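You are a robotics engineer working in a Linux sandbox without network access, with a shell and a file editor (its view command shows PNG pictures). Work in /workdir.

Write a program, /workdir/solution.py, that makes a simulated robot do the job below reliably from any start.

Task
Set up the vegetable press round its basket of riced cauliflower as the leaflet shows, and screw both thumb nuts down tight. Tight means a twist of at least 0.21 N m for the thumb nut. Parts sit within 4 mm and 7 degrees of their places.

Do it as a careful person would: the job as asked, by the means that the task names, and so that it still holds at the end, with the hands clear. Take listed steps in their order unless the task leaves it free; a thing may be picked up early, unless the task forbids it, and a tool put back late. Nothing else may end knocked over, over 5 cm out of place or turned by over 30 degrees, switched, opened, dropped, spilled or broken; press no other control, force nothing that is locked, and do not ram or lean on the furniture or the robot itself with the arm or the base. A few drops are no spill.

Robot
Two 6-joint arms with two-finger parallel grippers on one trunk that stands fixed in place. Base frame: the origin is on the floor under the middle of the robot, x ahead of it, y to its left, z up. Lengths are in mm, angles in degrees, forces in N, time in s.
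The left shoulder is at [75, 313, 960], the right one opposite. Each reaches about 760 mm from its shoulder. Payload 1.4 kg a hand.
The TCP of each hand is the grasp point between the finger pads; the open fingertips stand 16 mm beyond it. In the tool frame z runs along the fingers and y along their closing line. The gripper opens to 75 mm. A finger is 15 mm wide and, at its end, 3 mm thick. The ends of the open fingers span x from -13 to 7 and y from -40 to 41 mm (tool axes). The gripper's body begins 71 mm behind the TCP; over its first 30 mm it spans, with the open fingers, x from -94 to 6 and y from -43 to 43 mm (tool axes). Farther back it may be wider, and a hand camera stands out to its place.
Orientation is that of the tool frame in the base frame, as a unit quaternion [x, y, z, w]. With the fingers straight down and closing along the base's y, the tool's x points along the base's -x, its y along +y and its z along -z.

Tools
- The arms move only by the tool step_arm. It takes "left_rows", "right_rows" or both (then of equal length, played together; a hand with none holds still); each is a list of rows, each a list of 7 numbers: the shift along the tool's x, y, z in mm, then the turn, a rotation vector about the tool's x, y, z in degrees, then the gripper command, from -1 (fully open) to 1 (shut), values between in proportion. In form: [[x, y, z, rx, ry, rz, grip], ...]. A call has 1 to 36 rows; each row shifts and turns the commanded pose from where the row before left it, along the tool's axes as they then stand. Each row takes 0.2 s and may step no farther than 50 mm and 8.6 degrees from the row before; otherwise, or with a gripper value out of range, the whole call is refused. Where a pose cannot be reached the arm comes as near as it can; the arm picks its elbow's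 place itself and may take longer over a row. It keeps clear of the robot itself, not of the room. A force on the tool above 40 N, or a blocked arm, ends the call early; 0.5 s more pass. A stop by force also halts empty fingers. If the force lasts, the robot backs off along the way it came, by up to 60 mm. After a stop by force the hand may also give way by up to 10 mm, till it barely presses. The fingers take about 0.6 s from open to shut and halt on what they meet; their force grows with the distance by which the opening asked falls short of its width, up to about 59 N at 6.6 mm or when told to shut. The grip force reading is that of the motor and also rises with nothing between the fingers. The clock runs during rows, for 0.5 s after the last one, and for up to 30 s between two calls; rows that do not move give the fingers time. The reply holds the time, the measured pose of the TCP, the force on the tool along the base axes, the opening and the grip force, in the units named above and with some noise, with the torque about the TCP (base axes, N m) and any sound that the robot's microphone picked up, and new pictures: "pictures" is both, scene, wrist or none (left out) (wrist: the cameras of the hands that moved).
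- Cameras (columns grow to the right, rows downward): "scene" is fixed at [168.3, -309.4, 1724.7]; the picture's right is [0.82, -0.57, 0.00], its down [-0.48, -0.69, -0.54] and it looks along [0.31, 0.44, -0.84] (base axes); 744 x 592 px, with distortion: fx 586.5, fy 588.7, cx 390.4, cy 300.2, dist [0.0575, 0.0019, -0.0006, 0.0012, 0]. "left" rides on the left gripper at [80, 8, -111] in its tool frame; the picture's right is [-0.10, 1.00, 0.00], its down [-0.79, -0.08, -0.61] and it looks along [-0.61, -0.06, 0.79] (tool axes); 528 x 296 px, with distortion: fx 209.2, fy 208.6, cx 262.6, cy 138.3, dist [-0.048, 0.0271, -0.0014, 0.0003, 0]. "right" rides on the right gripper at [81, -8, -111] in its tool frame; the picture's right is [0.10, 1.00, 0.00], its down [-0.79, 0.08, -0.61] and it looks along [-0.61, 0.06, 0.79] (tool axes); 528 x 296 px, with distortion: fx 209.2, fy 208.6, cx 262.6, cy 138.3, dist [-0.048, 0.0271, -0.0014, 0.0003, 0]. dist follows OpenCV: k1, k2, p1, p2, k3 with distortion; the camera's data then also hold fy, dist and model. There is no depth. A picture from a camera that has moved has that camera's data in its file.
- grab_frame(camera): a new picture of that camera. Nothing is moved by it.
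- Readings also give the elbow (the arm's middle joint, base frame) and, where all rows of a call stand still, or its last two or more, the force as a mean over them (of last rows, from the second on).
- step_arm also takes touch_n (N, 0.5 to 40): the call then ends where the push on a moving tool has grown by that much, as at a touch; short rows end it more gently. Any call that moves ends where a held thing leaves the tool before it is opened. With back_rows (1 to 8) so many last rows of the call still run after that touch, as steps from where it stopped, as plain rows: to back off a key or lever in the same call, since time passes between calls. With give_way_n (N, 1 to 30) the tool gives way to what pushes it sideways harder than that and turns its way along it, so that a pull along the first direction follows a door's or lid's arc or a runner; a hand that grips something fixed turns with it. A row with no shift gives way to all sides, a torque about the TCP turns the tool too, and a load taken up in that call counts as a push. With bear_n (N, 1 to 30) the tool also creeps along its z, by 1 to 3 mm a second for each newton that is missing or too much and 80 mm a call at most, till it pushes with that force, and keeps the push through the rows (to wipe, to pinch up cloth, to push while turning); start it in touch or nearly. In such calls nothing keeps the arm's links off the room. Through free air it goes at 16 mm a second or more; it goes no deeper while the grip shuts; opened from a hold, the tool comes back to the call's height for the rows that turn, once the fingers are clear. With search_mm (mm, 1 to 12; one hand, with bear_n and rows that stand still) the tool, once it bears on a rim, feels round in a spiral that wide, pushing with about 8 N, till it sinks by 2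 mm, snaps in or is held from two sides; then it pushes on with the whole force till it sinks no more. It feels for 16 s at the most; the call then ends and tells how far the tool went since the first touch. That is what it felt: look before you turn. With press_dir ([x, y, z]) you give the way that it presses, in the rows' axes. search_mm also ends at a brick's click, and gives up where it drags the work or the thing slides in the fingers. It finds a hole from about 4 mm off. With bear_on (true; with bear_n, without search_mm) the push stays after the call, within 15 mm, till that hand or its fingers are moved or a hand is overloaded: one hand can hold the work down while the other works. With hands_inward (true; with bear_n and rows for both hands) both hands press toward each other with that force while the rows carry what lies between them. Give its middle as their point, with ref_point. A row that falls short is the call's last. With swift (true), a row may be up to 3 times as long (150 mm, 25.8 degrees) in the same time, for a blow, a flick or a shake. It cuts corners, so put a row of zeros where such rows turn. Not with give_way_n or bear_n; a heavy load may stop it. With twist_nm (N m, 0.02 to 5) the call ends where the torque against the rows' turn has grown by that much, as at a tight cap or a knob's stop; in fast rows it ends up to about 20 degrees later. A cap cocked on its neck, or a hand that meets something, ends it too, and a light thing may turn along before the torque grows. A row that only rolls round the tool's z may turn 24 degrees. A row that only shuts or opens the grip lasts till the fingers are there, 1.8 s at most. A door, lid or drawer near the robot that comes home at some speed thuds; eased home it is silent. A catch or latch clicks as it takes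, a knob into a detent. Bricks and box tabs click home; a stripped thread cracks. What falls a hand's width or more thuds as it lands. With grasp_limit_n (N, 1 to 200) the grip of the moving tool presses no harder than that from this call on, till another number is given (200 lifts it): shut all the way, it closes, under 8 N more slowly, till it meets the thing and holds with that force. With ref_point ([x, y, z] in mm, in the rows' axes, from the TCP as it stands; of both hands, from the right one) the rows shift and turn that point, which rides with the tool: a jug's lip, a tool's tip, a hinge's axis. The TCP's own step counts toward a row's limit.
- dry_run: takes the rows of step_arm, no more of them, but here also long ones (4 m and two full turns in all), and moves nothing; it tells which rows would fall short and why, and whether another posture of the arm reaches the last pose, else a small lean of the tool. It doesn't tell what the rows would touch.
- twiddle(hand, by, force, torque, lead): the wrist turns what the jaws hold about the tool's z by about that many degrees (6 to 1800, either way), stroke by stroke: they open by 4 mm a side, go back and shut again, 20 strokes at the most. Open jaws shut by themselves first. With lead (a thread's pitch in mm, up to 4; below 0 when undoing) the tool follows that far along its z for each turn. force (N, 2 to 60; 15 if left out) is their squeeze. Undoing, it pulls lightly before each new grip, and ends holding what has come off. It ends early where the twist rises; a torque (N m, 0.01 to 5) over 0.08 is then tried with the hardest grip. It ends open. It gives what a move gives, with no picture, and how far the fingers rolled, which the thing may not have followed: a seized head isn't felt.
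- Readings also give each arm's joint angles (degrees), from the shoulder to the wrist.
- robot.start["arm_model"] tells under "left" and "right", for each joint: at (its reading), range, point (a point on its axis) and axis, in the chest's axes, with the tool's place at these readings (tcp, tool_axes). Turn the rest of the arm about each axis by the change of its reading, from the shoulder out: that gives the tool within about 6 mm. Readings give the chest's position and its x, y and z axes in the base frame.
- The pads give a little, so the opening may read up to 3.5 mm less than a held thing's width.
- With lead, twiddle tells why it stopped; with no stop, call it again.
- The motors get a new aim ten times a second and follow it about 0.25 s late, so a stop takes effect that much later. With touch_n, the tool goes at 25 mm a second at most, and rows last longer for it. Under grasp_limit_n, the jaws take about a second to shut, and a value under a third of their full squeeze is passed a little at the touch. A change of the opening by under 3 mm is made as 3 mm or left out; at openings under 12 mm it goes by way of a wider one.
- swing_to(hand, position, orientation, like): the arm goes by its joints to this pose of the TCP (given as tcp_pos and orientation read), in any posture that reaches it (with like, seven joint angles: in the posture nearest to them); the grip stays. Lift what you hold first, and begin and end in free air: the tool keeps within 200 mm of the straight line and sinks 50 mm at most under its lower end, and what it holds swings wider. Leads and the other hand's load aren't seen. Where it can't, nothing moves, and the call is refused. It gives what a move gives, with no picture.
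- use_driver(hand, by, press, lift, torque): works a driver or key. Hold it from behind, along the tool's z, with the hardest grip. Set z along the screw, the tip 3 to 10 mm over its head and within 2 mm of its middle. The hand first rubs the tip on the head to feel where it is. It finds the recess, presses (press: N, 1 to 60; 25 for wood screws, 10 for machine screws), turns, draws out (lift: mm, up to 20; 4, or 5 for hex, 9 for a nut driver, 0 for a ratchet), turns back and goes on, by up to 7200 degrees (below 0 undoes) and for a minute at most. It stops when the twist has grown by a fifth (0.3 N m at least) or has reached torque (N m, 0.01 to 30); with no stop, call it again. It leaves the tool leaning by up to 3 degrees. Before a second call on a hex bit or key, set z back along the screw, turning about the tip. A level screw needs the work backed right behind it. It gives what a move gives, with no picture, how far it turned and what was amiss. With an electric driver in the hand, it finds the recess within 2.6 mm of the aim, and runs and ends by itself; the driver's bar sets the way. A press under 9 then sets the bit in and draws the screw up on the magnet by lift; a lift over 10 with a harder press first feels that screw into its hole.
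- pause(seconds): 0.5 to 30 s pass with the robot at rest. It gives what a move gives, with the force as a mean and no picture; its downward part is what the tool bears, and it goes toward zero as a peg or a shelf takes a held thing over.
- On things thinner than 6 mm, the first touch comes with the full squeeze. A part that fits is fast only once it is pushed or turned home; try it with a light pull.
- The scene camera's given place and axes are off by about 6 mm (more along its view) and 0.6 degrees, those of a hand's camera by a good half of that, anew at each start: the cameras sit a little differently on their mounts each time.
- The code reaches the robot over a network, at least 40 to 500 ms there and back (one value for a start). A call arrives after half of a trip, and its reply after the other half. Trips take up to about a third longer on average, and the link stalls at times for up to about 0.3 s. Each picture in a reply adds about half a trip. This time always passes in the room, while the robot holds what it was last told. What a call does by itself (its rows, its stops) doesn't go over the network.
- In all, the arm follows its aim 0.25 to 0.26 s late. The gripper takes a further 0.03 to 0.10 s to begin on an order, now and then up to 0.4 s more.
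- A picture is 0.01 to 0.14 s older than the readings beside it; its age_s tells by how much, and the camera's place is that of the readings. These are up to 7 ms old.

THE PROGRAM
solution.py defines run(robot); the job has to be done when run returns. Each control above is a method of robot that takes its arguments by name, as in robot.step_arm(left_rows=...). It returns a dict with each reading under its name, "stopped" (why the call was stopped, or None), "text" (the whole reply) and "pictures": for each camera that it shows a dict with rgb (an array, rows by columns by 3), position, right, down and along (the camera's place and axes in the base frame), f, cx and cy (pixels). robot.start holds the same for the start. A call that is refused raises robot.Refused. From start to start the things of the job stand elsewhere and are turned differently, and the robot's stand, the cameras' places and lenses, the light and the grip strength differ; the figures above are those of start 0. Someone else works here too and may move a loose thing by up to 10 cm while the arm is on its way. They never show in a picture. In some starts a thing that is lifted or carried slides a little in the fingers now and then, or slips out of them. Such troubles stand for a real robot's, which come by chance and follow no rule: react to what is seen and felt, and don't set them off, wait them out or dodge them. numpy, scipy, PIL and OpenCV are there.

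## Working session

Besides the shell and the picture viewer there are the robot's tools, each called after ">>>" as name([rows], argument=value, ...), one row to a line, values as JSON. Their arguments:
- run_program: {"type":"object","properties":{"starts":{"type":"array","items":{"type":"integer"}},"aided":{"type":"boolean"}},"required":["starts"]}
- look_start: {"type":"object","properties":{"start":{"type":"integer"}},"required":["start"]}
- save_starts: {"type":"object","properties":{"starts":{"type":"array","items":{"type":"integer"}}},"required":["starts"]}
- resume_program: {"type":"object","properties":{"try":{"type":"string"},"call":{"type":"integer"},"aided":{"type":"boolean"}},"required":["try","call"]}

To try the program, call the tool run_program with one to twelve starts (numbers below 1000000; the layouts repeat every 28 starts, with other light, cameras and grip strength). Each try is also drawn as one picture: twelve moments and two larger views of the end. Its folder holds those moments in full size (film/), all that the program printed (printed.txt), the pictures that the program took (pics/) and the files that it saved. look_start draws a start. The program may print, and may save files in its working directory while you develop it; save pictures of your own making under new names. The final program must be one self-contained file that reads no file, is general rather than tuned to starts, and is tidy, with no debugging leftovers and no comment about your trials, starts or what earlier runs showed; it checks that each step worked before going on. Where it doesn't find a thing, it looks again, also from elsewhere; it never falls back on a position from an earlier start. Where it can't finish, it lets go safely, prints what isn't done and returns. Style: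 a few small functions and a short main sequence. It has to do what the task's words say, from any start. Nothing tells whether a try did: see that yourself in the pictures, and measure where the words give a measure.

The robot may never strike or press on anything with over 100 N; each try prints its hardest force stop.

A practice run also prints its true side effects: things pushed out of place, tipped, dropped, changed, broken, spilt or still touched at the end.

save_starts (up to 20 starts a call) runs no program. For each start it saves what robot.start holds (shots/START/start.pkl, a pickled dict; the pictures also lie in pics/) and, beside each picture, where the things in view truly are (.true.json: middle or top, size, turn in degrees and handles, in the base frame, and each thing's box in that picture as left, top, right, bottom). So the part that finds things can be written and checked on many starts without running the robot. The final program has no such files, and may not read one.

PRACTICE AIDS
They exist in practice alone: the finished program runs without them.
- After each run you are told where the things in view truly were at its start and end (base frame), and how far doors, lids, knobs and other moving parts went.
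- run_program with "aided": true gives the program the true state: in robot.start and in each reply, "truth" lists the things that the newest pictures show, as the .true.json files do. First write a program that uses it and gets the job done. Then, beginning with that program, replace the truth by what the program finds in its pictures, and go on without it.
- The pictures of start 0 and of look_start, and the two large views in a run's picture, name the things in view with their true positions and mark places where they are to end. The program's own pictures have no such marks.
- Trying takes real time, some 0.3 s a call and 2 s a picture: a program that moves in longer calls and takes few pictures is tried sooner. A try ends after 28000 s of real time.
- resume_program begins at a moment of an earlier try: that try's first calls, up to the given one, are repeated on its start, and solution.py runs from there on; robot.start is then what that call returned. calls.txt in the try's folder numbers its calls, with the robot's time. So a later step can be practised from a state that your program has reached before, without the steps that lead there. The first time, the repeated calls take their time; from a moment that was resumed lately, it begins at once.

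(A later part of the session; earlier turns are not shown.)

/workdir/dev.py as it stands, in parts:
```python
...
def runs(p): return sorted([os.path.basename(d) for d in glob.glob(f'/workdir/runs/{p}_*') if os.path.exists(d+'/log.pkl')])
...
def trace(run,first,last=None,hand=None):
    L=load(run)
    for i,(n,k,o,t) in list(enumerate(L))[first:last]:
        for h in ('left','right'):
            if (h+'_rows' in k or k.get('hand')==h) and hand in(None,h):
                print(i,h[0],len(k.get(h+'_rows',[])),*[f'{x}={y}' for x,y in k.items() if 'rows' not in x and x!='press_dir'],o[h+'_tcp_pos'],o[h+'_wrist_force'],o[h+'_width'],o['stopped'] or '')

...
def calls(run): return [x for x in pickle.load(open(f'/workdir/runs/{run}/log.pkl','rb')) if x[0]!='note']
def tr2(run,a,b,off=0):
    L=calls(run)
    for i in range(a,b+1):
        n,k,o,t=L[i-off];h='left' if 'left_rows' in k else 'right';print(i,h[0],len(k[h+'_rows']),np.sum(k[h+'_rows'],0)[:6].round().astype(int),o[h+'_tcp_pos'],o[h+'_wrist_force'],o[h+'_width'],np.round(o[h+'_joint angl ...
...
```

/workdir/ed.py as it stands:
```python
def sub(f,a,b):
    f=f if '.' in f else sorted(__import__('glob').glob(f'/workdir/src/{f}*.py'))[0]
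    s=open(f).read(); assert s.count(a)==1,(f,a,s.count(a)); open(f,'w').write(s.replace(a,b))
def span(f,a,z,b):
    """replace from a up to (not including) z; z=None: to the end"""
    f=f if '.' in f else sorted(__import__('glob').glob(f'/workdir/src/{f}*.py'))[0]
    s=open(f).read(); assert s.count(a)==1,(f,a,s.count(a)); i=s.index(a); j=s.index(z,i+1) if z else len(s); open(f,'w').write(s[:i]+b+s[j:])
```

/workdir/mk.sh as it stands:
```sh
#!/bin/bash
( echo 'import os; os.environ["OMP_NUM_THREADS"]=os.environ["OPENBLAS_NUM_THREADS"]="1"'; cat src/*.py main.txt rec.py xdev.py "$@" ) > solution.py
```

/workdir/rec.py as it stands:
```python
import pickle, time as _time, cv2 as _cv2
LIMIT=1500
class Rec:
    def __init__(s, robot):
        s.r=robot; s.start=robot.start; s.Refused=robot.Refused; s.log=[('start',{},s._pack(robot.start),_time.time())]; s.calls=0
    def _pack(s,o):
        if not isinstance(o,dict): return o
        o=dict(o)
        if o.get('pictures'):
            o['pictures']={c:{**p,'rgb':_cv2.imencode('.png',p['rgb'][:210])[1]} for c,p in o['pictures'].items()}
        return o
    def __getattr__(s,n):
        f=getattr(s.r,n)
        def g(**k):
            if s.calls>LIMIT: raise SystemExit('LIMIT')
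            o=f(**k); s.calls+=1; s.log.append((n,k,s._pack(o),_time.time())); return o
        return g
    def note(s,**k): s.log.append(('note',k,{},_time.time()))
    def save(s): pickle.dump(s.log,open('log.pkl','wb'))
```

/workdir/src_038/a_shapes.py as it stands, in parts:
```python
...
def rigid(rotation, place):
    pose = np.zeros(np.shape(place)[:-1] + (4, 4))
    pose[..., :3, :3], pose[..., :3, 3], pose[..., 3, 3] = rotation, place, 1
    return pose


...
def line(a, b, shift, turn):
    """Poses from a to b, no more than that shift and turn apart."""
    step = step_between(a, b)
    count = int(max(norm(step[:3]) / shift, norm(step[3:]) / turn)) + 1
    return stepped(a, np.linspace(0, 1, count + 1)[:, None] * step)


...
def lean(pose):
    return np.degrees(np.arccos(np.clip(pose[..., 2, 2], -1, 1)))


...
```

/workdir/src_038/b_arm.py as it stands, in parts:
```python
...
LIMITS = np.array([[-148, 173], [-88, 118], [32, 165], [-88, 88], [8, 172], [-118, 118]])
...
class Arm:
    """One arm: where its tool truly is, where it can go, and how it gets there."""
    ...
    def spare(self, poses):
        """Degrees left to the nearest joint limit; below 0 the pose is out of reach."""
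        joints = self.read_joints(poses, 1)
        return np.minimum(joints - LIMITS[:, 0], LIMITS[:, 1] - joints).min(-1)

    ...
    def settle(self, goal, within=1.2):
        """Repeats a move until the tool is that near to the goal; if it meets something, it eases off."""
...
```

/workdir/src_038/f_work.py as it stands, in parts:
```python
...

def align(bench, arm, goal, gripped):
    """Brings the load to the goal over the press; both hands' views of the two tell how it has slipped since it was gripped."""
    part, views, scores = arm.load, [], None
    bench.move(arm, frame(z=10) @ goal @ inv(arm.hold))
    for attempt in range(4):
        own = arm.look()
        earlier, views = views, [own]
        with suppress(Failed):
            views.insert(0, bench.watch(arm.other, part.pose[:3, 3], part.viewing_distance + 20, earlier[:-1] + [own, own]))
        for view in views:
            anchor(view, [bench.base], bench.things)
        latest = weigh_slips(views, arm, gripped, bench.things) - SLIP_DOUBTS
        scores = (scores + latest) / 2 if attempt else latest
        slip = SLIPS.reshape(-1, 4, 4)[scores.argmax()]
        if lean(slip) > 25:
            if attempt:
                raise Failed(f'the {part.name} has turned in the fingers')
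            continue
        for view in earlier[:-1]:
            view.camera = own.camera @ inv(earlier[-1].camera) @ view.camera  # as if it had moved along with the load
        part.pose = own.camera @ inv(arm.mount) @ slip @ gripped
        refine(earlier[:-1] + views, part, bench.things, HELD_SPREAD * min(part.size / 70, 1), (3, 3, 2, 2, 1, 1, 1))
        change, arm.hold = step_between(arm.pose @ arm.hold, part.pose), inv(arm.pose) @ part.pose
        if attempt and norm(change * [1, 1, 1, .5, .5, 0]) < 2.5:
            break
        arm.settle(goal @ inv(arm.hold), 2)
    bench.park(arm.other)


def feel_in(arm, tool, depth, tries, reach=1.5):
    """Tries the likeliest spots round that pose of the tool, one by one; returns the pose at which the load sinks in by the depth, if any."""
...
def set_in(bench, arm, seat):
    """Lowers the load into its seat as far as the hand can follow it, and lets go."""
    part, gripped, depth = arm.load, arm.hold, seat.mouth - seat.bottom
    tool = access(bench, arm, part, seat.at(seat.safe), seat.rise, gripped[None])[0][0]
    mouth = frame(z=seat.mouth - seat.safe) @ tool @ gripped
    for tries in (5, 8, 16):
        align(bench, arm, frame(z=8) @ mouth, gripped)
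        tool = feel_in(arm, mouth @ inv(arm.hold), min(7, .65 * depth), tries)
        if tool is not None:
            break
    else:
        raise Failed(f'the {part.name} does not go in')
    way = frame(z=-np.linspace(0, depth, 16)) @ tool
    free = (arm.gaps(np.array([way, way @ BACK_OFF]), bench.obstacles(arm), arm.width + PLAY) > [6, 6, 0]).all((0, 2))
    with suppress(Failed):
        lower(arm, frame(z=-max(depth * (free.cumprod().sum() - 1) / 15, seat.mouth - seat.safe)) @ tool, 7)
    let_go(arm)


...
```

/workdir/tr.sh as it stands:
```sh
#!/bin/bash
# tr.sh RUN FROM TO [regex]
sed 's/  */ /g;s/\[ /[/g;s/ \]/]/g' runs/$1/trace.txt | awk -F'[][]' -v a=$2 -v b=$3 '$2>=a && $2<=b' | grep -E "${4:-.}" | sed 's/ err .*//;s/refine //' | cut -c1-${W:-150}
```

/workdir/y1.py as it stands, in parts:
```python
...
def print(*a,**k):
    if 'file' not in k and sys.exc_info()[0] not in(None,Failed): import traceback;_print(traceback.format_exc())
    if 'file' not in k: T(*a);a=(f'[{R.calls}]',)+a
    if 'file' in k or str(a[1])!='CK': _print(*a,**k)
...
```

```bash
cd /workdir && cat > u1.py <<'E'
from dev import *
for r in sum([runs(x) for x in sys.argv[1:]],[]):
    L=calls(r);out=[]
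    for i,(n,k,o,t) in enumerate(L):
        for h in('left','right'):
            if h+'_rows' in k and o:
                J=np.delete(o[h+'_joint angles'],2)
                a=Arm.__new__(Arm);a.name=h;a.reply=o;a.side=1 if h=='left' else -1
                m=a.motors;sp=np.minimum(m-LIMITS[:,0],LIMITS[:,1]-m)
                if sp.min()<-1 or sp[2]<3: out.append((i,h[0],int(sp.argmin()),int(sp.min())))
    print(r,len(L),len(out),out[:4],out[-2:])
E
python u1.py 035 036 037 038; ./tr.sh 037_start353 440 500
```

```text
035_start282 1088 3 [(37, 'l', 2, 2), (56, 'r', 2, 2), (57, 'r', 2, 2)] [(56, 'r', 2, 2), (57, 'r', 2, 2)]
035_start284 1101 0 [] []
035_start291 1367 0 [] []
035_start295 977 2 [(35, 'l', 2, 2), (36, 'l', 2, 2)] [(35, 'l', 2, 2), (36, 'l', 2, 2)]
035_start297 1544 0 [] []
035_start301 1090 4 [(56, 'r', 2, 2), (57, 'r', 2, 2), (58, 'r', 2, 2), (59, 'r', 2, 1)] [(58, 'r', 2, 2), (59, 'r', 2, 1)]
035_start305 1118 0 [] []
035_start306 966 0 [] []
035_start318 1096 0 [] []
036_start289 999 4 [(35, 'l', 3, 2), (36, 'l', 3, 2), (48, 'r', 2, 0), (49, 'r', 2, 1)] [(48, 'r', 2, 0), (49, 'r', 2, 1)]
036_start296 341 2 [(42, 'l', 2, 2), (43, 'l', 2, 2)] [(42, 'l', 2, 2), (43, 'l', 2, 2)]
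036_start304 1103 2 [(560, 'r', 2, 2), (561, 'r', 2, 2)] [(560, 'r', 2, 2), (561, 'r', 2, 2)]
036_start307 1099 2 [(37, 'l', 3, 2), (38, 'l', 3, 2)] [(37, 'l', 3, 2), (38, 'l', 3, 2)]
036_start313 971 0 [] []
036_start319 1038 0 [] []
036_start322 1094 6 [(655, 'r', 2, 1), (656, 'r', 2, 1), (659, 'r', 2, 2), (660, 'r', 2, 2)] [(777, 'r', 2, 0), (778, 'r', 2, 0)]
036_start325 858 0 [] []
037_start336 1007 2 [(383, 'r', 2, 2), (384, 'r', 2, 2)] [(383, 'r', 2, 2), (384, 'r', 2, 2)]
037_start343 972 4 [(151, 'r', 2, 1), (152, 'r', 2, 1), (488, 'r', 2, 1), (489, 'r', 2, 1)] [(488, 'r', 2, 1), (489, 'r', 2, 1)]
037_start349 1099 3 [(1093, 'l', 2, 2), (1094, 'l', 2, 2), (1095, 'l', 2, 2)] [(1094, 'l', 2, 2), (1095, 'l', 2, 2)]
037_start350 1115 1 [(463, 'l', 2, 2)] [(463, 'l', 2, 2)]
037_start352 320 0 [] []
037_start353 1376 31 [(35, 'l', 2, 2), (36, 'l', 2, 2), (490, 'r', 2, -4), (491, 'r', 2, -13)] [(520, 'r', 2, -8), (521, 'r', 2, 2)]
037_start355 435 0 [] []
037_start358 1065 0 [] []
038_start339 1144 12 [(377, 'r', 2, 2), (378, 'r', 2, 2), (379, 'r', 2, 0), (1024, 'r', 2, 2)] [(1126, 'r', 2, 2), (1130, 'r', 2, 2)]
038_start341 984 2 [(166, 'r', 2, 0), (167, 'r', 2, 0)] [(166, 'r', 2, 0), (167, 'r', 2, 0)]
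038_start348 1008 0 [] []
038_start354 1102 2 [(780, 'l', 2, 2), (781, 'l', 2, 2)] [(780, 'l', 2, 2), (781, 'l', 2, 2)]
038_start356 1003 3 [(147, 'r', 2, 1), (148, 'r', 2, 2), (149, 'r', 2, 2)] [(148, 'r', 2, 2), (149, 'r', 2, 2)]
038_start359 1156 3 [(493, 'r', 2, 2), (494, 'r', 2, 2), (900, 'l', 2, 2)] [(494, 'r', 2, 2), (900, 'l', 2, 2)]
038_start380 1089 1 [(639, 'r', 2, 2)] [(639, 'r', 2, 2)]
038_start383 1115 2 [(364, 'r', 2, 2), (365, 'r', 2, 1)] [(364, 'r', 2, 2), (365, 'r', 2, 1)]
[440] lower feel_in 11.9 left -2.6 4 calls [0.1 -1. -2.6] [588.9 87.3 963.4]
[447] lower set_in 45.4 left 0.6 7 calls [0.3 -0.4 0.6] [589.5 87. 918.6]
[454] sits_at 0.38 [0.37 0.35] d [0.8 -1.3 -1.4] [-0. 0.9 0.] lean 0.9
[459] spot spring 2 2500 0.66 [578. -121. 765.] 1
[459] examine 0.43 [0.47 0.36] d [0.5 0.3 -0.4] [0.5 0.2 -0.] lean 0.8
[459] examine 0.43 [0.47 0.36] d [-0.2 -0.2 0.6] [0.4 -0.6 0.] lean 0.9
[459] examined spring [0.8 0.92] [577. -121. 765.] 1
[459] take spring right tilt 45 [577. -121. 765.] 1
[462] take 0.3 [0.36 0.14 0.36] d [-0.8 -1.9 0.2] [0.2 -0.6 0.] lean 0.9
[470] width 16.1 [-0.6 0. -0.1]
[474] align 0.47 [0.48 0.38] d [-0.2 -0.2 -0.1] [0. 0.2 0.] lean 5.6
[480] align 0.37 [0.28 0.34 0.44] d [-0.3 -0.2 -0.4] [-0. 2.9 0.] lean 5.7
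[489] align 0.49 [0.37 0.5 0.38] d [0.1 -0. 0.2] [-0.1 0.7 0.] lean 8.6
[500] align 0.26 [0.25 -0.04 0.39] d [-0.2 -0.1 -0.3] [0.2 0.2 -0.] lean 4.7
```

```bash
cd /workdir && python -c "
from dev import *
tr2('037_start353',469,497)"; sed -n 150,200p dev.py
```

```text
469 r 1 [0 0 0 0 0 0] [571.8, -114.3, 780.8] [-1.5, -1.2, -0.1] 16.1 [ 28  56   0  74  24 130  56] 
470 r 4 [-33   4 -30  -1   0   0] [571.3, -115.5, 806.9] [-0.4, -0.7, -0.8] 16.1 [ 28  53   0  73  28 130  56] 
471 r 13 [ -25  259 -258  -64    6  -56] [405.0, 158.0, 1035.3] [-2.6, -3.9, -2.6] 16.1 [54 37  0 54 41 93  4] 
472 r 1 [0 0 0 0 0 0] [405.7, 157.4, 1035.7] [-2.2, -1.4, -1.3] 16.1 [53 37  0 54 41 93  4] 
473 l 10 [-118  -74   20   31  -23   62] [336.5, 237.4, 1068.0] [-1.3, 0.0, -1.8] 74.9 [  3  -8   0  94  72  63 -44] 
474 l 1 [0 0 0 0 0 0] [336.3, 237.0, 1068.0] [-0.4, -0.4, -0.9] 74.9 [  3  -8   0  94  72  63 -44] 
475 r 1 [ 9 -2  9  0  6  0] [407.4, 157.2, 1023.7] [-1.8, -3.7, -2.2] 16.1 [53 45  0 39 54 92  4] 
476 r 1 [-8  0 -9  0 -2  0] [407.9, 157.7, 1025.2] [-1.1, -0.6, -1.8] 16.1 [53 45  0 38 54 92  4] 
477 r 1 [2 0 3 0 0 0] [408.7, 158.3, 1020.9] [2.0, 2.2, 1.2] 16.1 [53 45  0 39 53 92  4] 
478 r 1 [0 0 0 0 0 0] [408.7, 158.3, 1020.7] [1.9, 2.1, 0.7] 16.1 [53 45  0 39 53 92  4] 
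479 l 2 [18 72 -8 -3  3 10] [387.7, 288.9, 1067.9] [-2.2, -1.0, -2.3] 74.9 [ -5   2   0  84  76  64 -62] 
480 l 1 [0 0 0 0 0 0] [387.7, 288.9, 1067.9] [-2.2, -0.4, -1.6] 74.9 [ -5   2   0  84  75  64 -62] 
481 r 1 [ 1  3 -4  0 -6  0] [406.8, 157.5, 1022.8] [1.7, 3.3, 1.4] 16.1 [53 36  0 58 38 92  4] 
482 r 1 [ 0  1 -2  0  0 -1] [404.9, 156.0, 1022.1] [2.8, 2.8, 0.2] 16.1 [53 35  0 60 37 93  4] 
483 r 1 [ 8  3  7 -1  2  0] [403.3, 154.3, 1021.0] [-3.3, -3.6, -2.3] 16.1 [53 35  0 59 38 92  4] 
484 r 1 [-9  0  0  0 -2  0] [404.8, 158.4, 1027.2] [0.4, -0.2, 0.2] 16.1 [54 35  0 58 37 93  4] 
485 r 1 [ 8 -1  1  0  2  0] [405.6, 156.7, 1026.2] [2.6, 2.9, 0.5] 16.1 [53 35  0 59 38 92  4] 
486 r 1 [ 0 -2  0  0  0  0] [406.0, 156.4, 1025.8] [0.4, 1.0, 0.5] 16.1 [53 35  0 59 38 92  4] 
487 r 1 [0 0 0 0 0 0] [406.0, 156.4, 1025.8] [0.6, 0.9, -0.2] 16.1 [53 35  0 59 38 92  4] 
488 l 4 [ -6 -85  13  14   1 -19] [327.7, 238.8, 1062.6] [2.3, 0.8, 2.2] 74.9 [  0   0   0  87  84  59 -44] 
489 l 1 [0 0 0 0 0 0] [327.3, 238.6, 1061.9] [1.3, 0.5, 0.9] 74.9 [  0   0   0  87  84  59 -44] 
490 r 2 [-2  2  5  0  8  0] [408.1, 160.9, 1027.8] [-1.2, 0.1, -0.7] 16.1 [53 51  0 27 61 92  4] 
491 r 1 [ 5 -2  4  1  1  0] [406.5, 158.9, 1018.4] [-1.0, -2.4, 0.1] 16.1 [53 56  0 18 67 92  4] 
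492 r 1 [ 6 -1  8  0  1 -1] [406.4, 158.9, 1016.5] [-1.3, -0.4, 0.5] 16.1 [53 56  0 19 67 92  4] 
493 r 1 [5 0 7 0 1 0] [408.8, 160.6, 999.4] [-2.2, -2.1, -1.6] 16.1 [53 56  0 23 64 92  4] 
494 r 1 [-14   2 -21  -1  -3   0] [408.9, 160.3, 1017.1] [-0.4, -0.1, -0.2] 16.1 [53 56  0 18 66 92  4] 
495 r 1 [ 7 -2  6  1  1  0] [409.6, 160.1, 1005.1] [2.3, 3.2, 0.4] 16.1 [53 56  0 22 64 92  4] 
496 r 1 [-14   0 -15   0  -3   0] [409.7, 159.7, 1027.7] [1.1, 1.8, 0.6] 16.1 [53 55  0 19 66 92  4] 
497 r 1 [14  0 13  0  3  0] [407.4, 156.1, 1019.1] [0.6, 0.7, 0.0] 16.1 [53 55  0 20 66 92  4] 
    """bench from the last checkpoint before the call, arms at that call's readings"""
    ck=max((p for p in glob.glob(f'/workdir/runs/{run}/ck/*') if int(os.path.basename(p)[:-4])<=call),key=lambda p:int(os.path.basename(p)[:-4]))
    b=restore(None,ck);o=calls(run)[call][2]
    for a in b.arms: a.reply=o;a.opening=a.width
    return b
def show_calls(run,cs,name='a',s=1,cols=3):
    g=Log(run);C=[x for x in g.L if x[0]!='note'];cs=[c for c in cs if C[c][2].get('pictures')]
    mosaic([list(C[c][2]['pictures'].values())[0]['rgb'] for c in cs],cols,name,s,[f"{c} {list(C[c][2]['pictures'])[0]}" for c in cs])
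def shots_between(run,a,z,name='a',size=220,cols=6,r=35,tags=None):
    g=Log(run);P={p['i']:p for p in g.P};C=np.cumsum([x[0]!='note' for x in g.L])-1;ims=[];labs=[]
    for n,k,o,t in g.L:
        if n=='note' and 'items' in k and a<=C[k['call']]<=z and (not tags or k['shot'] in tags):
            v=g.view(P[k['call']]);T=[Thing(*x) for x in k['items']];q=T[0].middle;half=int(max(r,T[0].size*1.3)*209/max(q[2],60))
            ims.append(overlay(v,[(t.pose,outline(t.shape,inv(t.pose)[:3,3],2+t.radius/40)) for t in T],v.project(q[None])[0].clip(-99,600),half,size/2/half));labs.append(f"{C[k['call']]} {k['shot']}")
    if name: mosaic(ims,cols,name,1,labs)
    return ims,labs
def many(L,cols=6,**k):
    R=[shots_between(*x,name=None,**k) for x in L];mosaic(sum([r[0] for r in R],[]),cols,'a',1,sum([r[1] for r in R],[]))
def episodes(only=None,part=0,of=1,pat='*'):
    for f in sorted(glob.glob(f'/workdir/lab/hold/{pat}.pkl'))[part::of]:
        for run,call,n,hold,T,pairs in pickle.load(open(f,'rb')):
            if only and n not in only: continue
            out=[]
            for P,E,W in pairs:
                V=[thaw(*w[:4],dict(w[4],rgb=cv2.imdecode(w[4]['rgb'],1))) for w in W]
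                for v,e in zip(V,E): v.error=e
                out.append((P,V))
            yield run,call,n,hold,[Thing(*x) for x in T],out
def stretch(joints): return (np.cos(np.radians(joints[..., 0])) * (151 - joints[..., 2]) - 88).clip(0) / 28
_je=Arm.joint_errors
def _old(s,q):
    if s.errors.shape[-1]==18: return _je(s,q)
    return solve_joints(s.side,stepped(s.root,s.errors[6:12])@inv(s.root)@links(s.side,q+s.errors[:6]+(s.errors[18]*stretch(q))[...,None]*[0,0,1,0,0,0])[-1])-q
Arm.joint_errors=_old
def new_bench(run,call):
    """bench at that call with the recalibrated arms; views by call number"""
    b=bench_at(run,call);g=Log(run);C=np.cumsum([x[0]!='note' for x in g.L])-1;at={C[p['i']]:p for p in g.P}
    if run<'037':
        E,T=pickle.load(open(f'/workdir/lab/cal/{run}.pkl','rb'));T=[Thing(*x) for x in T];W=T[0].pose@inv(b.base.pose);b.base,b.boards,b.furniture=T[0],T[1:3],T[3:]
        for t in b.loose+b.fitted: t.pose=W@t.pose
        for a,e in zip(b.arms,E): a.errors=e
    for a,o in zip(g.arms.values(),b.arms): a.errors,a.balance=o.errors,o.balance
    return b,lambda a,z=None:g.view(at[a]) if z is None else [g.view(at[c]) for c in range(a,z+1) if c in at]
def made_up(seed_,upto=None):
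    rng=np.random.default_rng(seed_);i=seed_%28;b=seen_bench(i)
    for a in b.arms: a.errors=np.r_[rng.normal(0,ERROR_SPREAD[:6]*.7),np.zeros(12)]
    W=frame(*rng.normal(0,[15,40]))
    for t in b.things+b.furniture[1:]: t.pose=W@t.pose
    b.base.pose=b.base.pose@frame(yaw=rng.uniform(0,180));P,b.loose=b.loose,[]
    for p in P:
        m=p.middle
```

```bash
cd /workdir && python - <<'E'
from ed import *
sub('f','''def align(bench''','''def tool_for(arm, goal):
    """The pose of the tool that brings its load to the goal; where that is hardly in reach, the load keeps some of its lean."""
    tools = line(goal, rigid((arm.pose @ arm.hold)[:3, :3], goal[:3, 3]), 1, 1) @ inv(arm.hold)
    return tools[arm.spare(tools).clip(max=2).argmax()]


def align(bench''')
sub('f','arm.settle(goal @ inv(arm.hold), 2)','arm.settle(tool_for(arm, goal), 2)')
sub('f','feel_in(arm, mouth @ inv(arm.hold),','feel_in(arm, tool_for(arm, mouth),')
E
./mk.sh y1.py && python -c "import solution"
```

```text
(no output)
```

>>> run_program(starts=[337,338,340,342,344,345,346,381])

```text
start 337: the program ran to its end; ended at 1615 s after 996 calls; force stops 0; side effects: none; picture: runs/039_start337/film.png
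truly, at the start (base frame, mm): press base middle [387.0, 136.0, 857.0], turned -163.0 degrees; drip pan middle [418.0, 478.0, 760.0], turned -83.0 degrees; drain grid middle [197.0, 507.0, 760.0], turned 146.0 degrees; press basket middle [521.0, -193.0, 785.0], turned -73.0 degrees; press plate middle [351.0, -166.0, 765.0], turned -84.0 degrees; pusher block middle [247.0, 306.0, 778.0], turned -83.0 degrees; cross bar middle [383.0, -334.0, 755.0], turned -88.0 degrees; spring middle [459.0, 306.0, 766.0], turned 94.0 degrees; spring collar middle [394.0, 299.0, 752.0], turned 45.0 degrees; spring middle [642.0, -45.0, 758.0], turned 20.0 degrees; spring collar middle [435.0, -22.0, 750.0], turned 90.0 degrees; thumb nut middle [327.0, 311.0, 758.0], turned -83.0 degrees; thumb nut middle [269.0, -48.0, 758.0], turned 10.0 degrees; parts board middle [345.0, 414.0, 751.0], turned -83.0 degrees; parts board middle [416.0, -164.0, 751.0], turned -84.0 degrees; press leaflet middle [620.0, 486.0, 873.0], turned -82.0 degrees
truly, at the end (base frame, mm): press base middle [387.0, 136.0, 857.0], turned -163.0 degrees; drip pan middle [386.0, 135.0, 782.0], turned -28.0 degrees; drain grid middle [386.0, 134.0, 785.0], turned 32.0 degrees; press basket middle [386.0, 134.0, 816.0], turned -87.0 degrees; press plate middle [387.0, 134.0, 846.0], turned -76.0 degrees; pusher block middle [388.0, 134.0, 869.0], turned -55.0 degrees; cross bar middle [388.0, 136.0, 908.0], turned 17.0 degrees; spring middle [478.0, 162.0, 935.0], turned 132.0 degrees; spring collar middle [478.0, 162.0, 957.0], turned 30.0 degrees; spring middle [297.0, 109.0, 934.0], turned 48.0 degrees; spring collar middle [297.0, 108.0, 957.0], turned 92.0 degrees; thumb nut middle [478.0, 163.0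, 972.0], turned -16.0 degrees; thumb nut middle [296.0, 109.0, 972.0], turned 93.0 degrees; parts board middle [345.0, 414.0, 751.0], turned -83.0 degrees; parts board middle [416.0, -164.0, 751.0], turned -84.0 degrees
[995] done

start 338: the program ran to its end; ended at 1642 s after 1021 calls; force stops 0; side effects: none; picture: runs/039_start338/film.png
truly, at the start (base frame, mm): press base middle [451.0, 33.0, 857.0], turned -88.0 degrees; drip pan middle [502.0, 382.0, 760.0], turned -88.0 degrees; drain grid middle [298.0, 433.0, 760.0], turned -144.0 degrees; press basket middle [525.0, -257.0, 785.0], turned -88.0 degrees; press plate middle [375.0, -262.0, 765.0], turned -88.0 degrees; pusher block middle [310.0, 261.0, 778.0], turned -148.0 degrees; cross bar middle [492.0, -413.0, 756.0], turned -43.0 degrees; spring middle [575.0, 260.0, 766.0], turned -116.0 degrees; spring collar middle [447.0, 203.0, 752.0], turned 0.0 degrees; spring middle [606.0, -225.0, 758.0], turned -9.0 degrees; spring collar middle [483.0, -164.0, 752.0], turned -88.0 degrees; thumb nut middle [396.0, 224.0, 758.0], turned -88.0 degrees; thumb nut middle [410.0, -142.0, 758.0], turned -47.0 degrees; parts board middle [423.0, 325.0, 751.0], turned -88.0 degrees; parts board middle [441.0, -265.0, 751.0], turned -88.0 degrees; press leaflet middle [699.0, 326.0, 873.0], turned -89.0 degrees
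truly, at the end (base frame, mm): press base middle [451.0, 33.0, 857.0], turned -88.0 degrees; drip pan middle [451.0, 34.0, 782.0], turned -165.0 degrees; drain grid middle [451.0, 33.0, 785.0], turned 25.0 degrees; press basket middle [450.0, 33.0, 816.0], turned -7.0 degrees; press plate middle [449.0, 33.0, 846.0], turned -162.0 degrees; pusher block middle [448.0, 34.0, 869.0], turned 145.0 degrees; cross bar middle [451.0, 34.0, 908.0], turned 92.0 degrees; spring middle [447.0, 129.0, 935.0], turned -73.0 degrees; spring collar middle [447.0, 129.0, 957.0], turned 67.0 degrees; spring middle [455.0, -61.0, 934.0], turned 15.0 degrees; spring collar middle [455.0, -61.0, 957.0], turned -79.0 degrees; thumb nut middle [447.0, 128.0, 972.0], turned -44.0 degrees; thumb nut middle [455.0, -62.0, 972.0], turned 38.0 degrees; parts board middle [423.0, 325.0, 751.0], turned -88.0 degrees; parts board middle [441.0, -265.0, 751.0], turned -88.0 degrees
[1020] done

start 340: the program ran to its end; ended at 1747 s after 1067 calls; force stops 0; side effects: none; picture: runs/039_start340/film.png
truly, at the start (base frame, mm): press base middle [442.0, 77.0, 857.0], turned -159.0 degrees; drip pan middle [540.0, 431.0, 760.0], turned -86.0 degrees; drain grid middle [325.0, 455.0, 760.0], turned 107.0 degrees; press basket middle [676.0, -193.0, 783.0], turned -58.0 degrees; press plate middle [438.0, -217.0, 765.0], turned -86.0 degrees; pusher block middle [373.0, 296.0, 778.0], turned -145.0 degrees; cross bar middle [568.0, -347.0, 757.0], turned -82.0 degrees; spring middle [552.0, 306.0, 766.0], turned -91.0 degrees; spring collar middle [387.0, 225.0, 750.0], turned 57.0 degrees; spring middle [678.0, -56.0, 758.0], turned -51.0 degrees; spring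 collar middle [415.0, -109.0, 752.0], turned 179.0 degrees; thumb nut middle [441.0, 269.0, 758.0], turned -86.0 degrees; thumb nut middle [483.0, -87.0, 758.0], turned 100.0 degrees; parts board middle [464.0, 371.0, 751.0], turned -86.0 degrees; parts board middle [503.0, -218.0, 751.0], turned -86.0 degrees
truly, at the end (base frame, mm): press base middle [442.0, 77.0, 857.0], turned -159.0 degrees; drip pan middle [442.0, 78.0, 782.0], turned -14.0 degrees; drain grid middle [443.0, 78.0, 785.0], turned 75.0 degrees; press basket middle [443.0, 77.0, 816.0], turned 4.0 degrees; press plate middle [442.0, 77.0, 846.0], turned 50.0 degrees; pusher block middle [441.0, 77.0, 869.0], turned -138.0 degrees; cross bar middle [443.0, 77.0, 908.0], turned 21.0 degrees; spring middle [532.0, 111.0, 935.0], turned -153.0 degrees; spring collar middle [532.0, 111.0, 957.0], turned 116.0 degrees; spring middle [355.0, 43.0, 934.0], turned -34.0 degrees; spring collar middle [354.0, 43.0, 957.0], turned 104.0 degrees; thumb nut middle [531.0, 112.0, 972.0], turned -132.0 degrees; thumb nut middle [354.0, 43.0, 972.0], turned -128.0 degrees; parts board middle [464.0, 371.0, 751.0], turned -86.0 degrees; parts board middle [503.0, -218.0, 751.0], turned -86.0 degrees
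[1066] done

start 342: the program ran to its end; ended at 1677 s after 1015 calls; force stops 0; side effects: none; picture: runs/039_start342/film.png
truly, at the start (base frame, mm): press base middle [391.0, 107.0, 857.0], turned -81.0 degrees; drip pan middle [426.0, 460.0, 760.0], turned -87.0 degrees; drain grid middle [215.0, 468.0, 760.0], turned 38.0 degrees; press basket middle [611.0, -138.0, 777.0], turned -46.0 degrees; press plate middle [315.0, -186.0, 765.0], turned -87.0 degrees; pusher block middle [197.0, 312.0, 778.0], turned -27.0 degrees; cross bar middle [467.0, -354.0, 754.0], turned 163.0 degrees; spring middle [468.0, 277.0, 766.0], turned -110.0 degrees; spring collar middle [413.0, 294.0, 752.0], turned 107.0 degrees; spring middle [463.0, -206.0, 766.0], turned 91.0 degrees; spring collar middle [432.0, -86.0, 752.0], turned -33.0 degrees; thumb nut middle [357.0, 303.0, 758.0], turned 119.0 degrees; thumb nut middle [361.0, -74.0, 758.0], turned 11.0 degrees; parts board middle [349.0, 400.0, 751.0], turned -87.0 degrees; parts board middle [380.0, -187.0, 751.0], turned -87.0 degrees; press leaflet middle [633.0, 401.0, 873.0], turned -86.0 degrees
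truly, at the end (base frame, mm): press base middle [391.0, 106.0, 857.0], turned -81.0 degrees; drip pan middle [391.0, 107.0, 782.0], turned 89.0 degrees; drain grid middle [391.0, 107.0, 785.0], turned -26.0 degrees; press basket middle [392.0, 107.0, 816.0], turned -12.0 degrees; press plate middle [391.0, 108.0, 846.0], turned -158.0 degrees; pusher block middle [392.0, 109.0, 869.0], turned -170.0 degrees; cross bar middle [391.0, 107.0, 908.0], turned -82.0 degrees; spring middle [377.0, 201.0, 935.0], turned -79.0 degrees; spring collar middle [377.0, 201.0, 957.0], turned 84.0 degrees; spring middle [405.0, 13.0, 934.0], turned 143.0 degrees; spring collar middle [405.0, 13.0, 957.0], turned -104.0 degrees; thumb nut middle [377.0, 200.0, 972.0], turned 171.0 degrees; thumb nut middle [405.0, 13.0, 972.0], turned 115.0 degrees; parts board middle [349.0, 400.0, 751.0], turned -87.0 degrees; parts board middle [380.0, -187.0, 751.0], turned -87.0 degrees; press leaflet middle [633.0, 401.0, 873.0], turned -86.0 degrees
[1014] done

start 344: the program ran to its end; ended at 1651 s after 1041 calls; force stops 0; side effects: none; picture: runs/039_start344/film.png
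truly, at the start (base frame, mm): press base middle [399.0, 101.0, 857.0], turned -165.0 degrees; drip pan middle [526.0, 430.0, 760.0], turned -96.0 degrees; drain grid middle [324.0, 460.0, 760.0], turned -167.0 degrees; press basket middle [459.0, -207.0, 785.0], turned -94.0 degrees; press plate middle [310.0, -196.0, 765.0], turned -94.0 degrees; pusher block middle [338.0, 324.0, 778.0], turned 69.0 degrees; cross bar middle [396.0, -337.0, 757.0], turned -36.0 degrees; spring middle [545.0, 308.0, 766.0], turned 103.0 degrees; spring collar middle [475.0, 279.0, 752.0], turned -96.0 degrees; spring middle [627.0, -167.0, 758.0], turned -6.0 degrees; spring collar middle [427.0, -109.0, 752.0], turned -94.0 degrees; thumb nut middle [421.0, 258.0, 758.0], turned -124.0 degrees; thumb nut middle [314.0, -106.0, 758.0], turned -118.0 degrees; parts board middle [440.0, 384.0, 751.0], turned -96.0 degrees; parts board middle [374.0, -206.0, 751.0], turned -94.0 degrees; press leaflet middle [714.0, 332.0, 873.0], turned -96.0 degrees
truly, at the end (base frame, mm): press base middle [399.0, 101.0, 857.0], turned -165.0 degrees; drip pan middle [399.0, 101.0, 782.0], turned -36.0 degrees; drain grid middle [399.0, 101.0, 785.0], turned -117.0 degrees; press basket middle [399.0, 100.0, 816.0], turned -100.0 degrees; press plate middle [400.0, 101.0, 846.0], turned -96.0 degrees; pusher block middle [400.0, 100.0, 869.0], turned 63.0 degrees; cross bar middle [399.0, 101.0, 908.0], turned 14.0 degrees; spring middle [491.0, 125.0, 935.0], turned 85.0 degrees; spring collar middle [492.0, 125.0, 957.0], turned -28.0 degrees; spring middle [308.0, 77.0, 934.0], turned 23.0 degrees; spring collar middle [308.0, 77.0, 957.0], turned -44.0 degrees; thumb nut middle [491.0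, 125.0, 972.0], turned -81.0 degrees; thumb nut middle [307.0, 77.0, 972.0], turned -58.0 degrees; parts board middle [374.0, -206.0, 751.0], turned -94.0 degrees; parts board middle [441.0, 384.0, 751.0], turned -96.0 degrees
[1040] done

start 345: the program ran to its end; ended at 1795 s after 1034 calls; force stops 0; side effects: none; picture: runs/039_start345/film.png
truly, at the start (base frame, mm): press base middle [391.0, 120.0, 857.0], turned -173.0 degrees; drip pan middle [500.0, 450.0, 760.0], turned -95.0 degrees; drain grid middle [304.0, 496.0, 760.0], turned 85.0 degrees; press basket middle [528.0, -185.0, 785.0], turned 43.0 degrees; press plate middle [310.0, -178.0, 765.0], turned -94.0 degrees; pusher block middle [269.0, 327.0, 778.0], turned 37.0 degrees; cross bar middle [310.0, -354.0, 755.0], turned 76.0 degrees; spring middle [522.0, 323.0, 766.0], turned 127.0 degrees; spring collar middle [452.0, 298.0, 752.0], turned -95.0 degrees; spring middle [482.0, -66.0, 766.0], turned 36.0 degrees; spring collar middle [413.0, -50.0, 750.0], turned -121.0 degrees; thumb nut middle [378.0, 304.0, 758.0], turned -95.0 degrees; thumb nut middle [214.0, -54.0, 751.0], turned -151.0 degrees; parts board middle [374.0, -188.0, 751.0], turned -94.0 degrees; parts board middle [416.0, 401.0, 751.0], turned -95.0 degrees
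truly, at the end (base frame, mm): press base middle [392.0, 120.0, 857.0], turned -173.0 degrees; drip pan middle [391.0, 120.0, 782.0], turned -39.0 degrees; drain grid middle [391.0, 121.0, 785.0], turned -1.0 degrees; press basket middle [391.0, 122.0, 816.0], turned 40.0 degrees; press plate middle [392.0, 121.0, 846.0], turned -125.0 degrees; pusher block middle [392.0, 120.0, 869.0], turned -144.0 degrees; cross bar middle [390.0, 121.0, 908.0], turned -173.0 degrees; spring middle [485.0, 132.0, 934.0], turned 114.0 degrees; spring collar middle [485.0, 132.0, 957.0], turned -108.0 degrees; spring middle [297.0, 109.0, 935.0], turned 51.0 degrees; spring collar middle [297.0, 110.0, 957.0], turned -170.0 degrees; thumb nut middle [486.0, 131.0, 972.0], turned 48.0 degrees; thumb nut middle [297.0, 109.0, 972.0], turned 42.0 degrees; parts board middle [374.0, -188.0, 751.0], turned -94.0 degrees; parts board middle [416.0, 401.0, 751.0], turned -95.0 degrees
[1033] done

start 346: the program ran to its end; ended at 1685 s after 1012 calls; force stops 0; side effects: none; picture: runs/039_start346/film.png
truly, at the start (base frame, mm): press base middle [327.0, 187.0, 857.0], turned 167.0 degrees; drip pan middle [391.0, 536.0, 760.0], turned -85.0 degrees; drain grid middle [181.0, 504.0, 760.0], turned -116.0 degrees; press basket middle [500.0, -183.0, 785.0], turned 129.0 degrees; press plate middle [304.0, -137.0, 765.0], turned -88.0 degrees; pusher block middle [215.0, 370.0, 778.0], turned -85.0 degrees; cross bar middle [293.0, -235.0, 757.0], turned -3.0 degrees; spring middle [446.0, 357.0, 766.0], turned 77.0 degrees; spring collar middle [388.0, 385.0, 752.0], turned 134.0 degrees; spring middle [620.0, -47.0, 758.0], turned -124.0 degrees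; spring collar middle [297.0, -13.0, 752.0], turned 30.0 degrees; thumb nut middle [308.0, 349.0, 758.0], turned 125.0 degrees; thumb nut middle [215.0, -15.0, 758.0], turned -162.0 degrees; parts board middle [369.0, -140.0, 751.0], turned -88.0 degrees
truly, at the end (base frame, mm): press base middle [327.0, 187.0, 857.0], turned 167.0 degrees; drip pan middle [328.0, 187.0, 782.0], turned 160.0 degrees; drain grid middle [330.0, 186.0, 785.0], turned -130.0 degrees; press basket middle [331.0, 186.0, 816.0], turned -88.0 degrees; press plate middle [330.0, 186.0, 846.0], turned -109.0 degrees; pusher block middle [329.0, 186.0, 869.0], turned -30.0 degrees; cross bar middle [327.0, 186.0, 908.0], turned 167.0 degrees; spring middle [419.0, 164.0, 935.0], turned 89.0 degrees; spring collar middle [420.0, 164.0, 957.0], turned 75.0 degrees; spring middle [235.0, 208.0, 934.0], turned -90.0 degrees; spring collar middle [235.0, 207.0, 957.0], turned 61.0 degrees; thumb nut middle [420.0, 165.0, 972.0], turned 173.0 degrees; thumb nut middle [235.0, 208.0, 972.0], turned 19.0 degrees; parts board middle [316.0, 474.0, 751.0], turned -85.0 degrees; parts board middle [369.0, -140.0, 751.0], turned -88.0 degrees
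[1011] done

start 381: the program ran to its end; ended at 2423 s after 1731 calls; force stops 0; side effects: none; picture: runs/039_start381/film.png
truly, at the start (base frame, mm): press base middle [500.0, 121.0, 857.0], turned 159.0 degrees; drip pan middle [616.0, 442.0, 760.0], turned -96.0 degrees; drain grid middle [409.0, 486.0, 760.0], turned 157.0 degrees; press basket middle [627.0, -231.0, 785.0], turned 168.0 degrees; press plate middle [418.0, -179.0, 765.0], turned -99.0 degrees; pusher block middle [411.0, 314.0, 778.0], turned -96.0 degrees; cross bar middle [431.0, -344.0, 755.0], turned -41.0 degrees; spring middle [667.0, 309.0, 766.0], turned -113.0 degrees; spring collar middle [578.0, 263.0, 752.0], turned 108.0 degrees; spring middle [577.0, -123.0, 766.0], turned 99.0 degrees; spring collar middle [424.0, -82.0, 752.0], turned 127.0 degrees; thumb nut middle [497.0, 254.0, 754.0], turned -9.0 degrees; thumb nut middle [317.0, -44.0, 750.0], turned -121.0 degrees; parts board middle [481.0, -194.0, 751.0], turned -99.0 degrees; parts board middle [531.0, 396.0, 751.0], turned -96.0 degrees
truly, at the end (base frame, mm): press base middle [500.0, 121.0, 857.0], turned 159.0 degrees; drip pan middle [500.0, 121.0, 782.0], turned -64.0 degrees; drain grid middle [501.0, 121.0, 785.0], turned 178.0 degrees; press basket middle [502.0, 121.0, 816.0], turned -155.0 degrees; press plate middle [502.0, 120.0, 846.0], turned -14.0 degrees; pusher block middle [502.0, 121.0, 869.0], turned -123.0 degrees; cross bar middle [501.0, 119.0, 908.0], turned -21.0 degrees; spring middle [590.0, 86.0, 935.0], turned -131.0 degrees; spring collar middle [412.0, 153.0, 957.0], turned 108.0 degrees; spring middle [413.0, 154.0, 934.0], turned -178.0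 degrees; spring collar middle [589.0, 86.0, 957.0], turned 91.0 degrees; thumb nut middle [589.0, 87.0, 972.0], turned 27.0 degrees; thumb nut middle [412.0, 154.0, 972.0], turned 48.0 degrees; parts board middle [481.0, -194.0, 751.0], turned -99.0 degrees; parts board middle [531.0, 397.0, 751.0], turned -96.0 degrees
[440] Trying again: the drip pan does not go in.
[1730] done
```

```bash
cd /workdir; ./tr.sh 039_start381 60 200 | head -50; ./tr.sh 039_start381 430 560 | head -50
```

```text
[63] spot drain grid 30 14064 0.86 [411. 487. 760.] 1
[63] spot basket 30 14064 0.68 [628. -230. 786.] 1
[63] spot drip pan 30 14064 0.61 [615. 444. 762.] 1
[63] spot press plate 30 14064 0.94 [418. -176. 764.] 2
[63] spot pusher block 30 14064 0.83 [410. 315. 779.] 2
[63] spot collar 30 14064 0.95 [425. -80. 753.] 2
[63] spot collar 30 14064 0.81 [578. 265. 753.] 2
[63] spot thumb nut 30 14064 0.91 [317. -42. 750.] 2
[63] spot thumb nut 30 14064 0.71 [497. 256. 753.] 46
[63] spot spring 30 14064 0.52 [579. -122. 768.] 3
[63] spot spring 30 14064 0.51 [667. 310. 766.] 2
[63] spot cross bar 30 14064 0.71 [431. -343. 754.] 3
[67] spot spring 2 2500 0.63 [578. -121. 767.] 1
[67] examine 0.39 [0.44 0.31] d [-2.1 -0.4 -2.2] [-3.8 -0.1 0.2] lean 0.5
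[67] examine 0.39 [0.44 0.32] d [-0.6 -0. -0.8] [-0.1 -0.6 0.] lean 0.4
[67] examined spring [0.76 0.77] [577. -121. 766.] 0
[72] spot spring 2 2500 0.66 [668. 311. 765.] 3
[72] examine 0.44 [0.48 0.36] d [0.3 -0.1 -0.7] [1.3 0.6 0.1] lean 0.9
[72] examine 0.44 [0.49 0.36] d [-0. -0.8 0.] [-1.6 -0.3 0.] lean 1.4
[72] examined spring [0.81 0.9] [667. 310. 765.] 1
[72] CK 72 survey
[72] [0. -0.5 0.1 -5.2 -2.8 -1.1 -0.4 0.9 0.2 0. 0. 0. 1.3 -3.5 5.9 -0.3 0.3 0.2] [0. 0. 0.3 2.4 -0.2 -0.2 -0.1 0.7 0.9 0.1 -0.2 0. 1.6 0.4 -1.1 -0.3 
[72] == drip pan
[76] spot drip pan 2 2500 0.6 [615. 444. 760.] 1
[76] examine 0.46 [0.41 0.49] d [0.7 0.6 -1.4] [0.7 -0.8 0.] lean 0.4
[76] examine 0.46 [0.41 0.48] d [0.2 0.2 0.1] [-0.2 0.5 0.] lean 0.4
[76] examined drip pan [0.75 0.98] [615. 444. 760.] 0
[76] take drip pan left tilt 20 [615. 444. 760.] 0
[79] take 0.45 [0.42 0.42 0.48] d [0.3 0.6 1.2] [0.1 0.2 0.] lean 0.2
[89] width 3.9 [0.5 0. -0.9]
[93] align 0.46 [0.41 0.48] d [-0.8 -0.7 0.7] [0.6 0.2 -0.] lean 1.2
[99] align 0.48 [0.38 0.51 0.52] d [-0.5 -0.6 0.6] [0.6 0.1 0.1] lean 0.1
[113] lower feel_in 10.6 left 4.4 5 calls [0.4 -0.6 3.7] [500.9 121.9 773.8]
[123] lower feel_in 9.1 left 4.0 5 calls [0.6 -0.3 4.2] [500.1 123.2 774.3]
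[133] lower feel_in 8.6 left 4.1 5 calls [1. 0. 3.7] [499.6 121.8 774.1]
[145] lower feel_in 9.1 left 2.9 4 calls [0.3 -0.1 2.7] [502.1 123.1 772.8]
[160] lower feel_in 9.7 left 3.5 6 calls [1.2 -0.3 3.9] [499.5 123.7 774.]
[165] align 0.5 [0.44 0.52] d [-0.2 -0.6 -0.1] [0.8 0.1 0.] lean 0.3
[170] align 0.45 [0.41 0.44 0.45] d [-0.2 -0.5 1.5] [-0.4 -0. 0.] lean 1.2
[183] lower feel_in 8.3 left 6.1 4 calls [0.5 -0.3 6.3] [501. 122.2 776.4]
[190] lower feel_in 9.4 left 5.8 4 calls [0.7 -1. 6.] [499.9 121.9 776.]
[200] lower feel_in 8.1 left 2.9 5 calls [1.4 -0.2 3.3] [501.6 124.3 773.5]
[439] lower feel_in 10.5 left 3.2 6 calls [1.6 -1.5 3.5] [501.1 124.4 773.7]
[440] Trying again: the drip pan does not go in.
[454] lower put_down 7.8 left 3.3 4 calls [0.1 0.4 3.5] [568.3 408.5 751.5]
[461] spot drip pan 2 2500 0.67 [568. 407. 760.] 0
[461] examine 0.47 [0.45 0.48] d [-0.5 -0.7 -3.2] [-0.2 0.3 -0.] lean 0.3
[461] examine 0.48 [0.45 0.48] d [0.4 0.6 0.3] [-0.2 -0.1 0.] lean 0.3
[461] examined drip pan [0.83 1.02] [568. 408. 760.] 0
[461] take drip pan left tilt 10 [568. 408. 760.] 0
[464] take 0.48 [0.46 0.49 0.45] d [-0.5 0.1 -0.1] [0.2 -0.2 0.] lean 0.5
[475] width 3.4 [-1.3 0. -0.1]
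[479] align 0.49 [0.44 0.51] d [2.6 -2.1 -0.8] [0.6 -1.2 -0.] lean 0.9
[484] align 0.5 [0.41 0.5 0.54] d [-2. -0.2 1.] [0.6 1.8 -0.] lean 0.2
[491] lower feel_in 8.1 left 2.0 4 calls [0.3 0.6 1.8] [500.9 123.1 772.1]
[501] lower feel_in 9.4 left 1.2 5 calls [1.1 0.6 1.2] [500.7 122.1 771.7]
[504] lower set_in 1.3 left 1.0 3 calls [0.3 1. 1.] [501.1 123.1 771.5]
[511] sits_at 0.59 [0.56 0.59] d [-0.2 0.9 0.5] [0.2 -0.2 -0.] lean 0.3
[511] CK 511 drip pan
[511] == drain grid
[515] spot drain grid 2 2500 0.94 [410. 487. 760.] 1
[515] examine 0.72 [0.7 0.71] d [-0.9 0.7 -0.5] [-0.8 -0.4 -0.] lean 0.5
[515] examine 0.72 [0.7 0.71] d [0.2 0.7 -0.4] [0.7 0.5 0.] lean 0.5
[515] examined drain grid [1.18 1.53] [410. 488. 759.] 1
[515] take drain grid left tilt 25 [410. 488. 759.] 1
[518] take 0.64 [0.7 0.72 0.43] d [0.1 -0.2 0.2] [0.3 -0.1 -0.] lean 0.3
[525] width 4.4 [0.6 0. -0.8]
[529] align 0.51 [0.45 0.54] d [-0.5 -0.1 0.6] [0.5 -0. 0.] lean 0.9
[533] align 0.49 [0.42 0.49 0.54] d [-0.3 0. 0.4] [0.4 -0.1 0.] lean 0.1
[545] lower feel_in 12.1 left 0.6 5 calls [-0.3 -0.2 0.6] [500.1 122.2 782.6]
[550] lower set_in 8.6 left 0.6 5 calls [0.3 -0.9 1.] [500.5 121.3 774.9]
[557] sits_at 0.57 [0.54 0.57] d [-0.1 -0.1 0.3] [-0.8 -0.3 -0.] lean 0.8
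[557] CK 557 drain grid
[557] == basket
```

```bash
cd /workdir && cat t8.py; python t8.py 039
```

```text
import re,glob,sys
import numpy as np
from collections import defaultdict
D=defaultdict(list)
for f in [f for p in sys.argv[1:] for f in sorted(glob.glob(f'runs/{p}*/trace.txt'))]:
    n=0
    for l in open(f):
        if '== ' in l: name=l.split('== ')[1].strip()
        if ' take ' in l and 'tilt' in l: n=0;last=None
        m=re.search(r'lower feel_in (\S+) left (\S+)',l)
        if m: n+=1;last=float(m[2])
        m=re.search(r'lower set_in (\S+) left (\S+)',l)
        if m:
            D[name].append(n)
            if float(m[2])>3 or last>=2: print(f[5:-10],l.split()[0],name,'pecks',n,'last',last,'from',m[1],'left',m[2])
for k,v in D.items(): print(k,sorted(v)[::-1][:12],len(v))
039_start340 [464] spring pecks 1 last -0.9 from 47.1 left 36.0
039_start344 [331] cross bar pecks 1 last -4.6 from 61.4 left 6.3
039_start345 [410] spring pecks 1 last -0.6 from 47.4 left 26.6
039_start346 [457] spring pecks 2 last 0.7 from 48.7 left 43.6
drip pan [2, 1, 1, 1, 1, 1, 1, 1] 8
drain grid [1, 1, 1, 1, 1, 1, 1, 1] 8
basket [1, 1, 1, 1, 1, 1, 1, 1] 8
press plate [2, 1, 1, 1, 1, 1, 1, 1] 8
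pusher block [1, 1, 1, 1, 1, 1, 1, 1] 8
cross bar [1, 1, 1, 1, 1, 1, 1, 1] 8
spring [2, 1, 1, 1, 1, 1, 1, 1, 1, 1, 1, 1] 16
collar [2, 1, 1, 1, 1, 1, 1, 1, 1, 1, 1, 1] 16
thumb nut [4, 2, 2, 2, 2, 1, 1, 1, 1, 1, 1, 1] 16
```

```bash
cd /workdir && cat > t9.py <<'E'
import re,glob,sys
from collections import defaultdict
D=defaultdict(list)
for f in [f for p in sys.argv[1:] for f in sorted(glob.glob(f'runs/{p}*/trace.txt'))]:
    for l in open(f):
        if '== ' in l: name=l.split('== ')[1].strip()
        m=re.search(r'lower feel_in (\S+) left (\S+)',l)
        if m and not('381' in f and name=='drip pan'): D[name].append(float(m[2]))
for k in('drip pan','thumb nut','collar'): print(k,*sorted(D[k]))
E
python t9.py 037 038 039; ./tr.sh 039_start381 557 1800 'CK|Trying|put_down|take .*tilt' | cut -c1-90
```

```text
drip pan -0.8 -0.6 -0.6 -0.5 -0.4 -0.1 0.2 0.2 0.2 0.2 0.4 0.4 0.4 0.5 0.5 0.6 0.7 0.7 0.8 0.9 1.0 1.1 1.9 2.3 2.8 3.0 3.2 6.1
thumb nut -1.2 -0.9 -0.8 -0.8 -0.7 -0.7 -0.6 -0.6 -0.4 -0.4 -0.4 -0.4 -0.3 -0.2 -0.2 -0.2 -0.2 -0.2 -0.2 -0.1 -0.1 0.0 -0.0 0.1 0.1 0.1 0.1 0.1 0.2 0.2 0.2 0.3 0.3 0.4 0.4 0.4 0.4 0.4 0.5 0.6 0.7 0.9 0.9 1.1 4.2 4.5 4.5 4.5 4.9 5.0 5.1 5.2 5.3 5.3 5.6 5.7 5.7 5.8 6.0 6.4 6.6 6.6 7.3
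collar -5.5 -5.2 -5.0 -4.6 -4.3 -3.7 -3.5 -3.2 -3.0 -2.8 -2.7 -2.5 -2.5 -2.4 -2.1 -2.1 -2.0 -1.8 -1.6 -1.6 -1.6 -1.5 -1.4 -1.3 -1.2 -1.1 -1.1 -1.0 -1.0 -0.9 -0.8 -0.7 -0.7 -0.5 -0.3 -0.1 0.3 0.5 0.6 0.6 0.6 0.8 0.9 0.9 9.4 9.4 9.5
[557] CK 557 drain grid
[562] take basket right tilt 40 [628. -228. 787.] 1
[608] CK 608 basket
[614] take press plate right tilt 40 [418. -177. 765.] 0
[665] CK 665 press plate
[669] take pusher block left tilt 40 [409. 316. 777.] 0
[720] CK 720 pusher block
[725] take cross bar right tilt 0 [430. -343. 755.] 4
[742] lower put_down 7.7 left 0.6 2 calls [0.9 -0. 0.6] [396.9 -202.6 748.6]
[749] take cross bar left tilt 40 [396. -202. 757.] 4
[799] CK 799 cross bar
[804] take spring right tilt 45 [577. -122. 766.] 1
[864] take spring left tilt 45 [669. 311. 765.] 1
[933] CK 933 spring
[938] take collar left tilt 45 [424. -80. 753.] 1
[980] take collar left tilt 25 [579. 265. 753.] 9
[1018] CK 1018 collar
[1023] take thumb nut left tilt 30 [318. -42. 750.] 1
[1069] take thumb nut left tilt 70 [496. 256. 753.] 43
[1142] CK 1142 thumb nut
```

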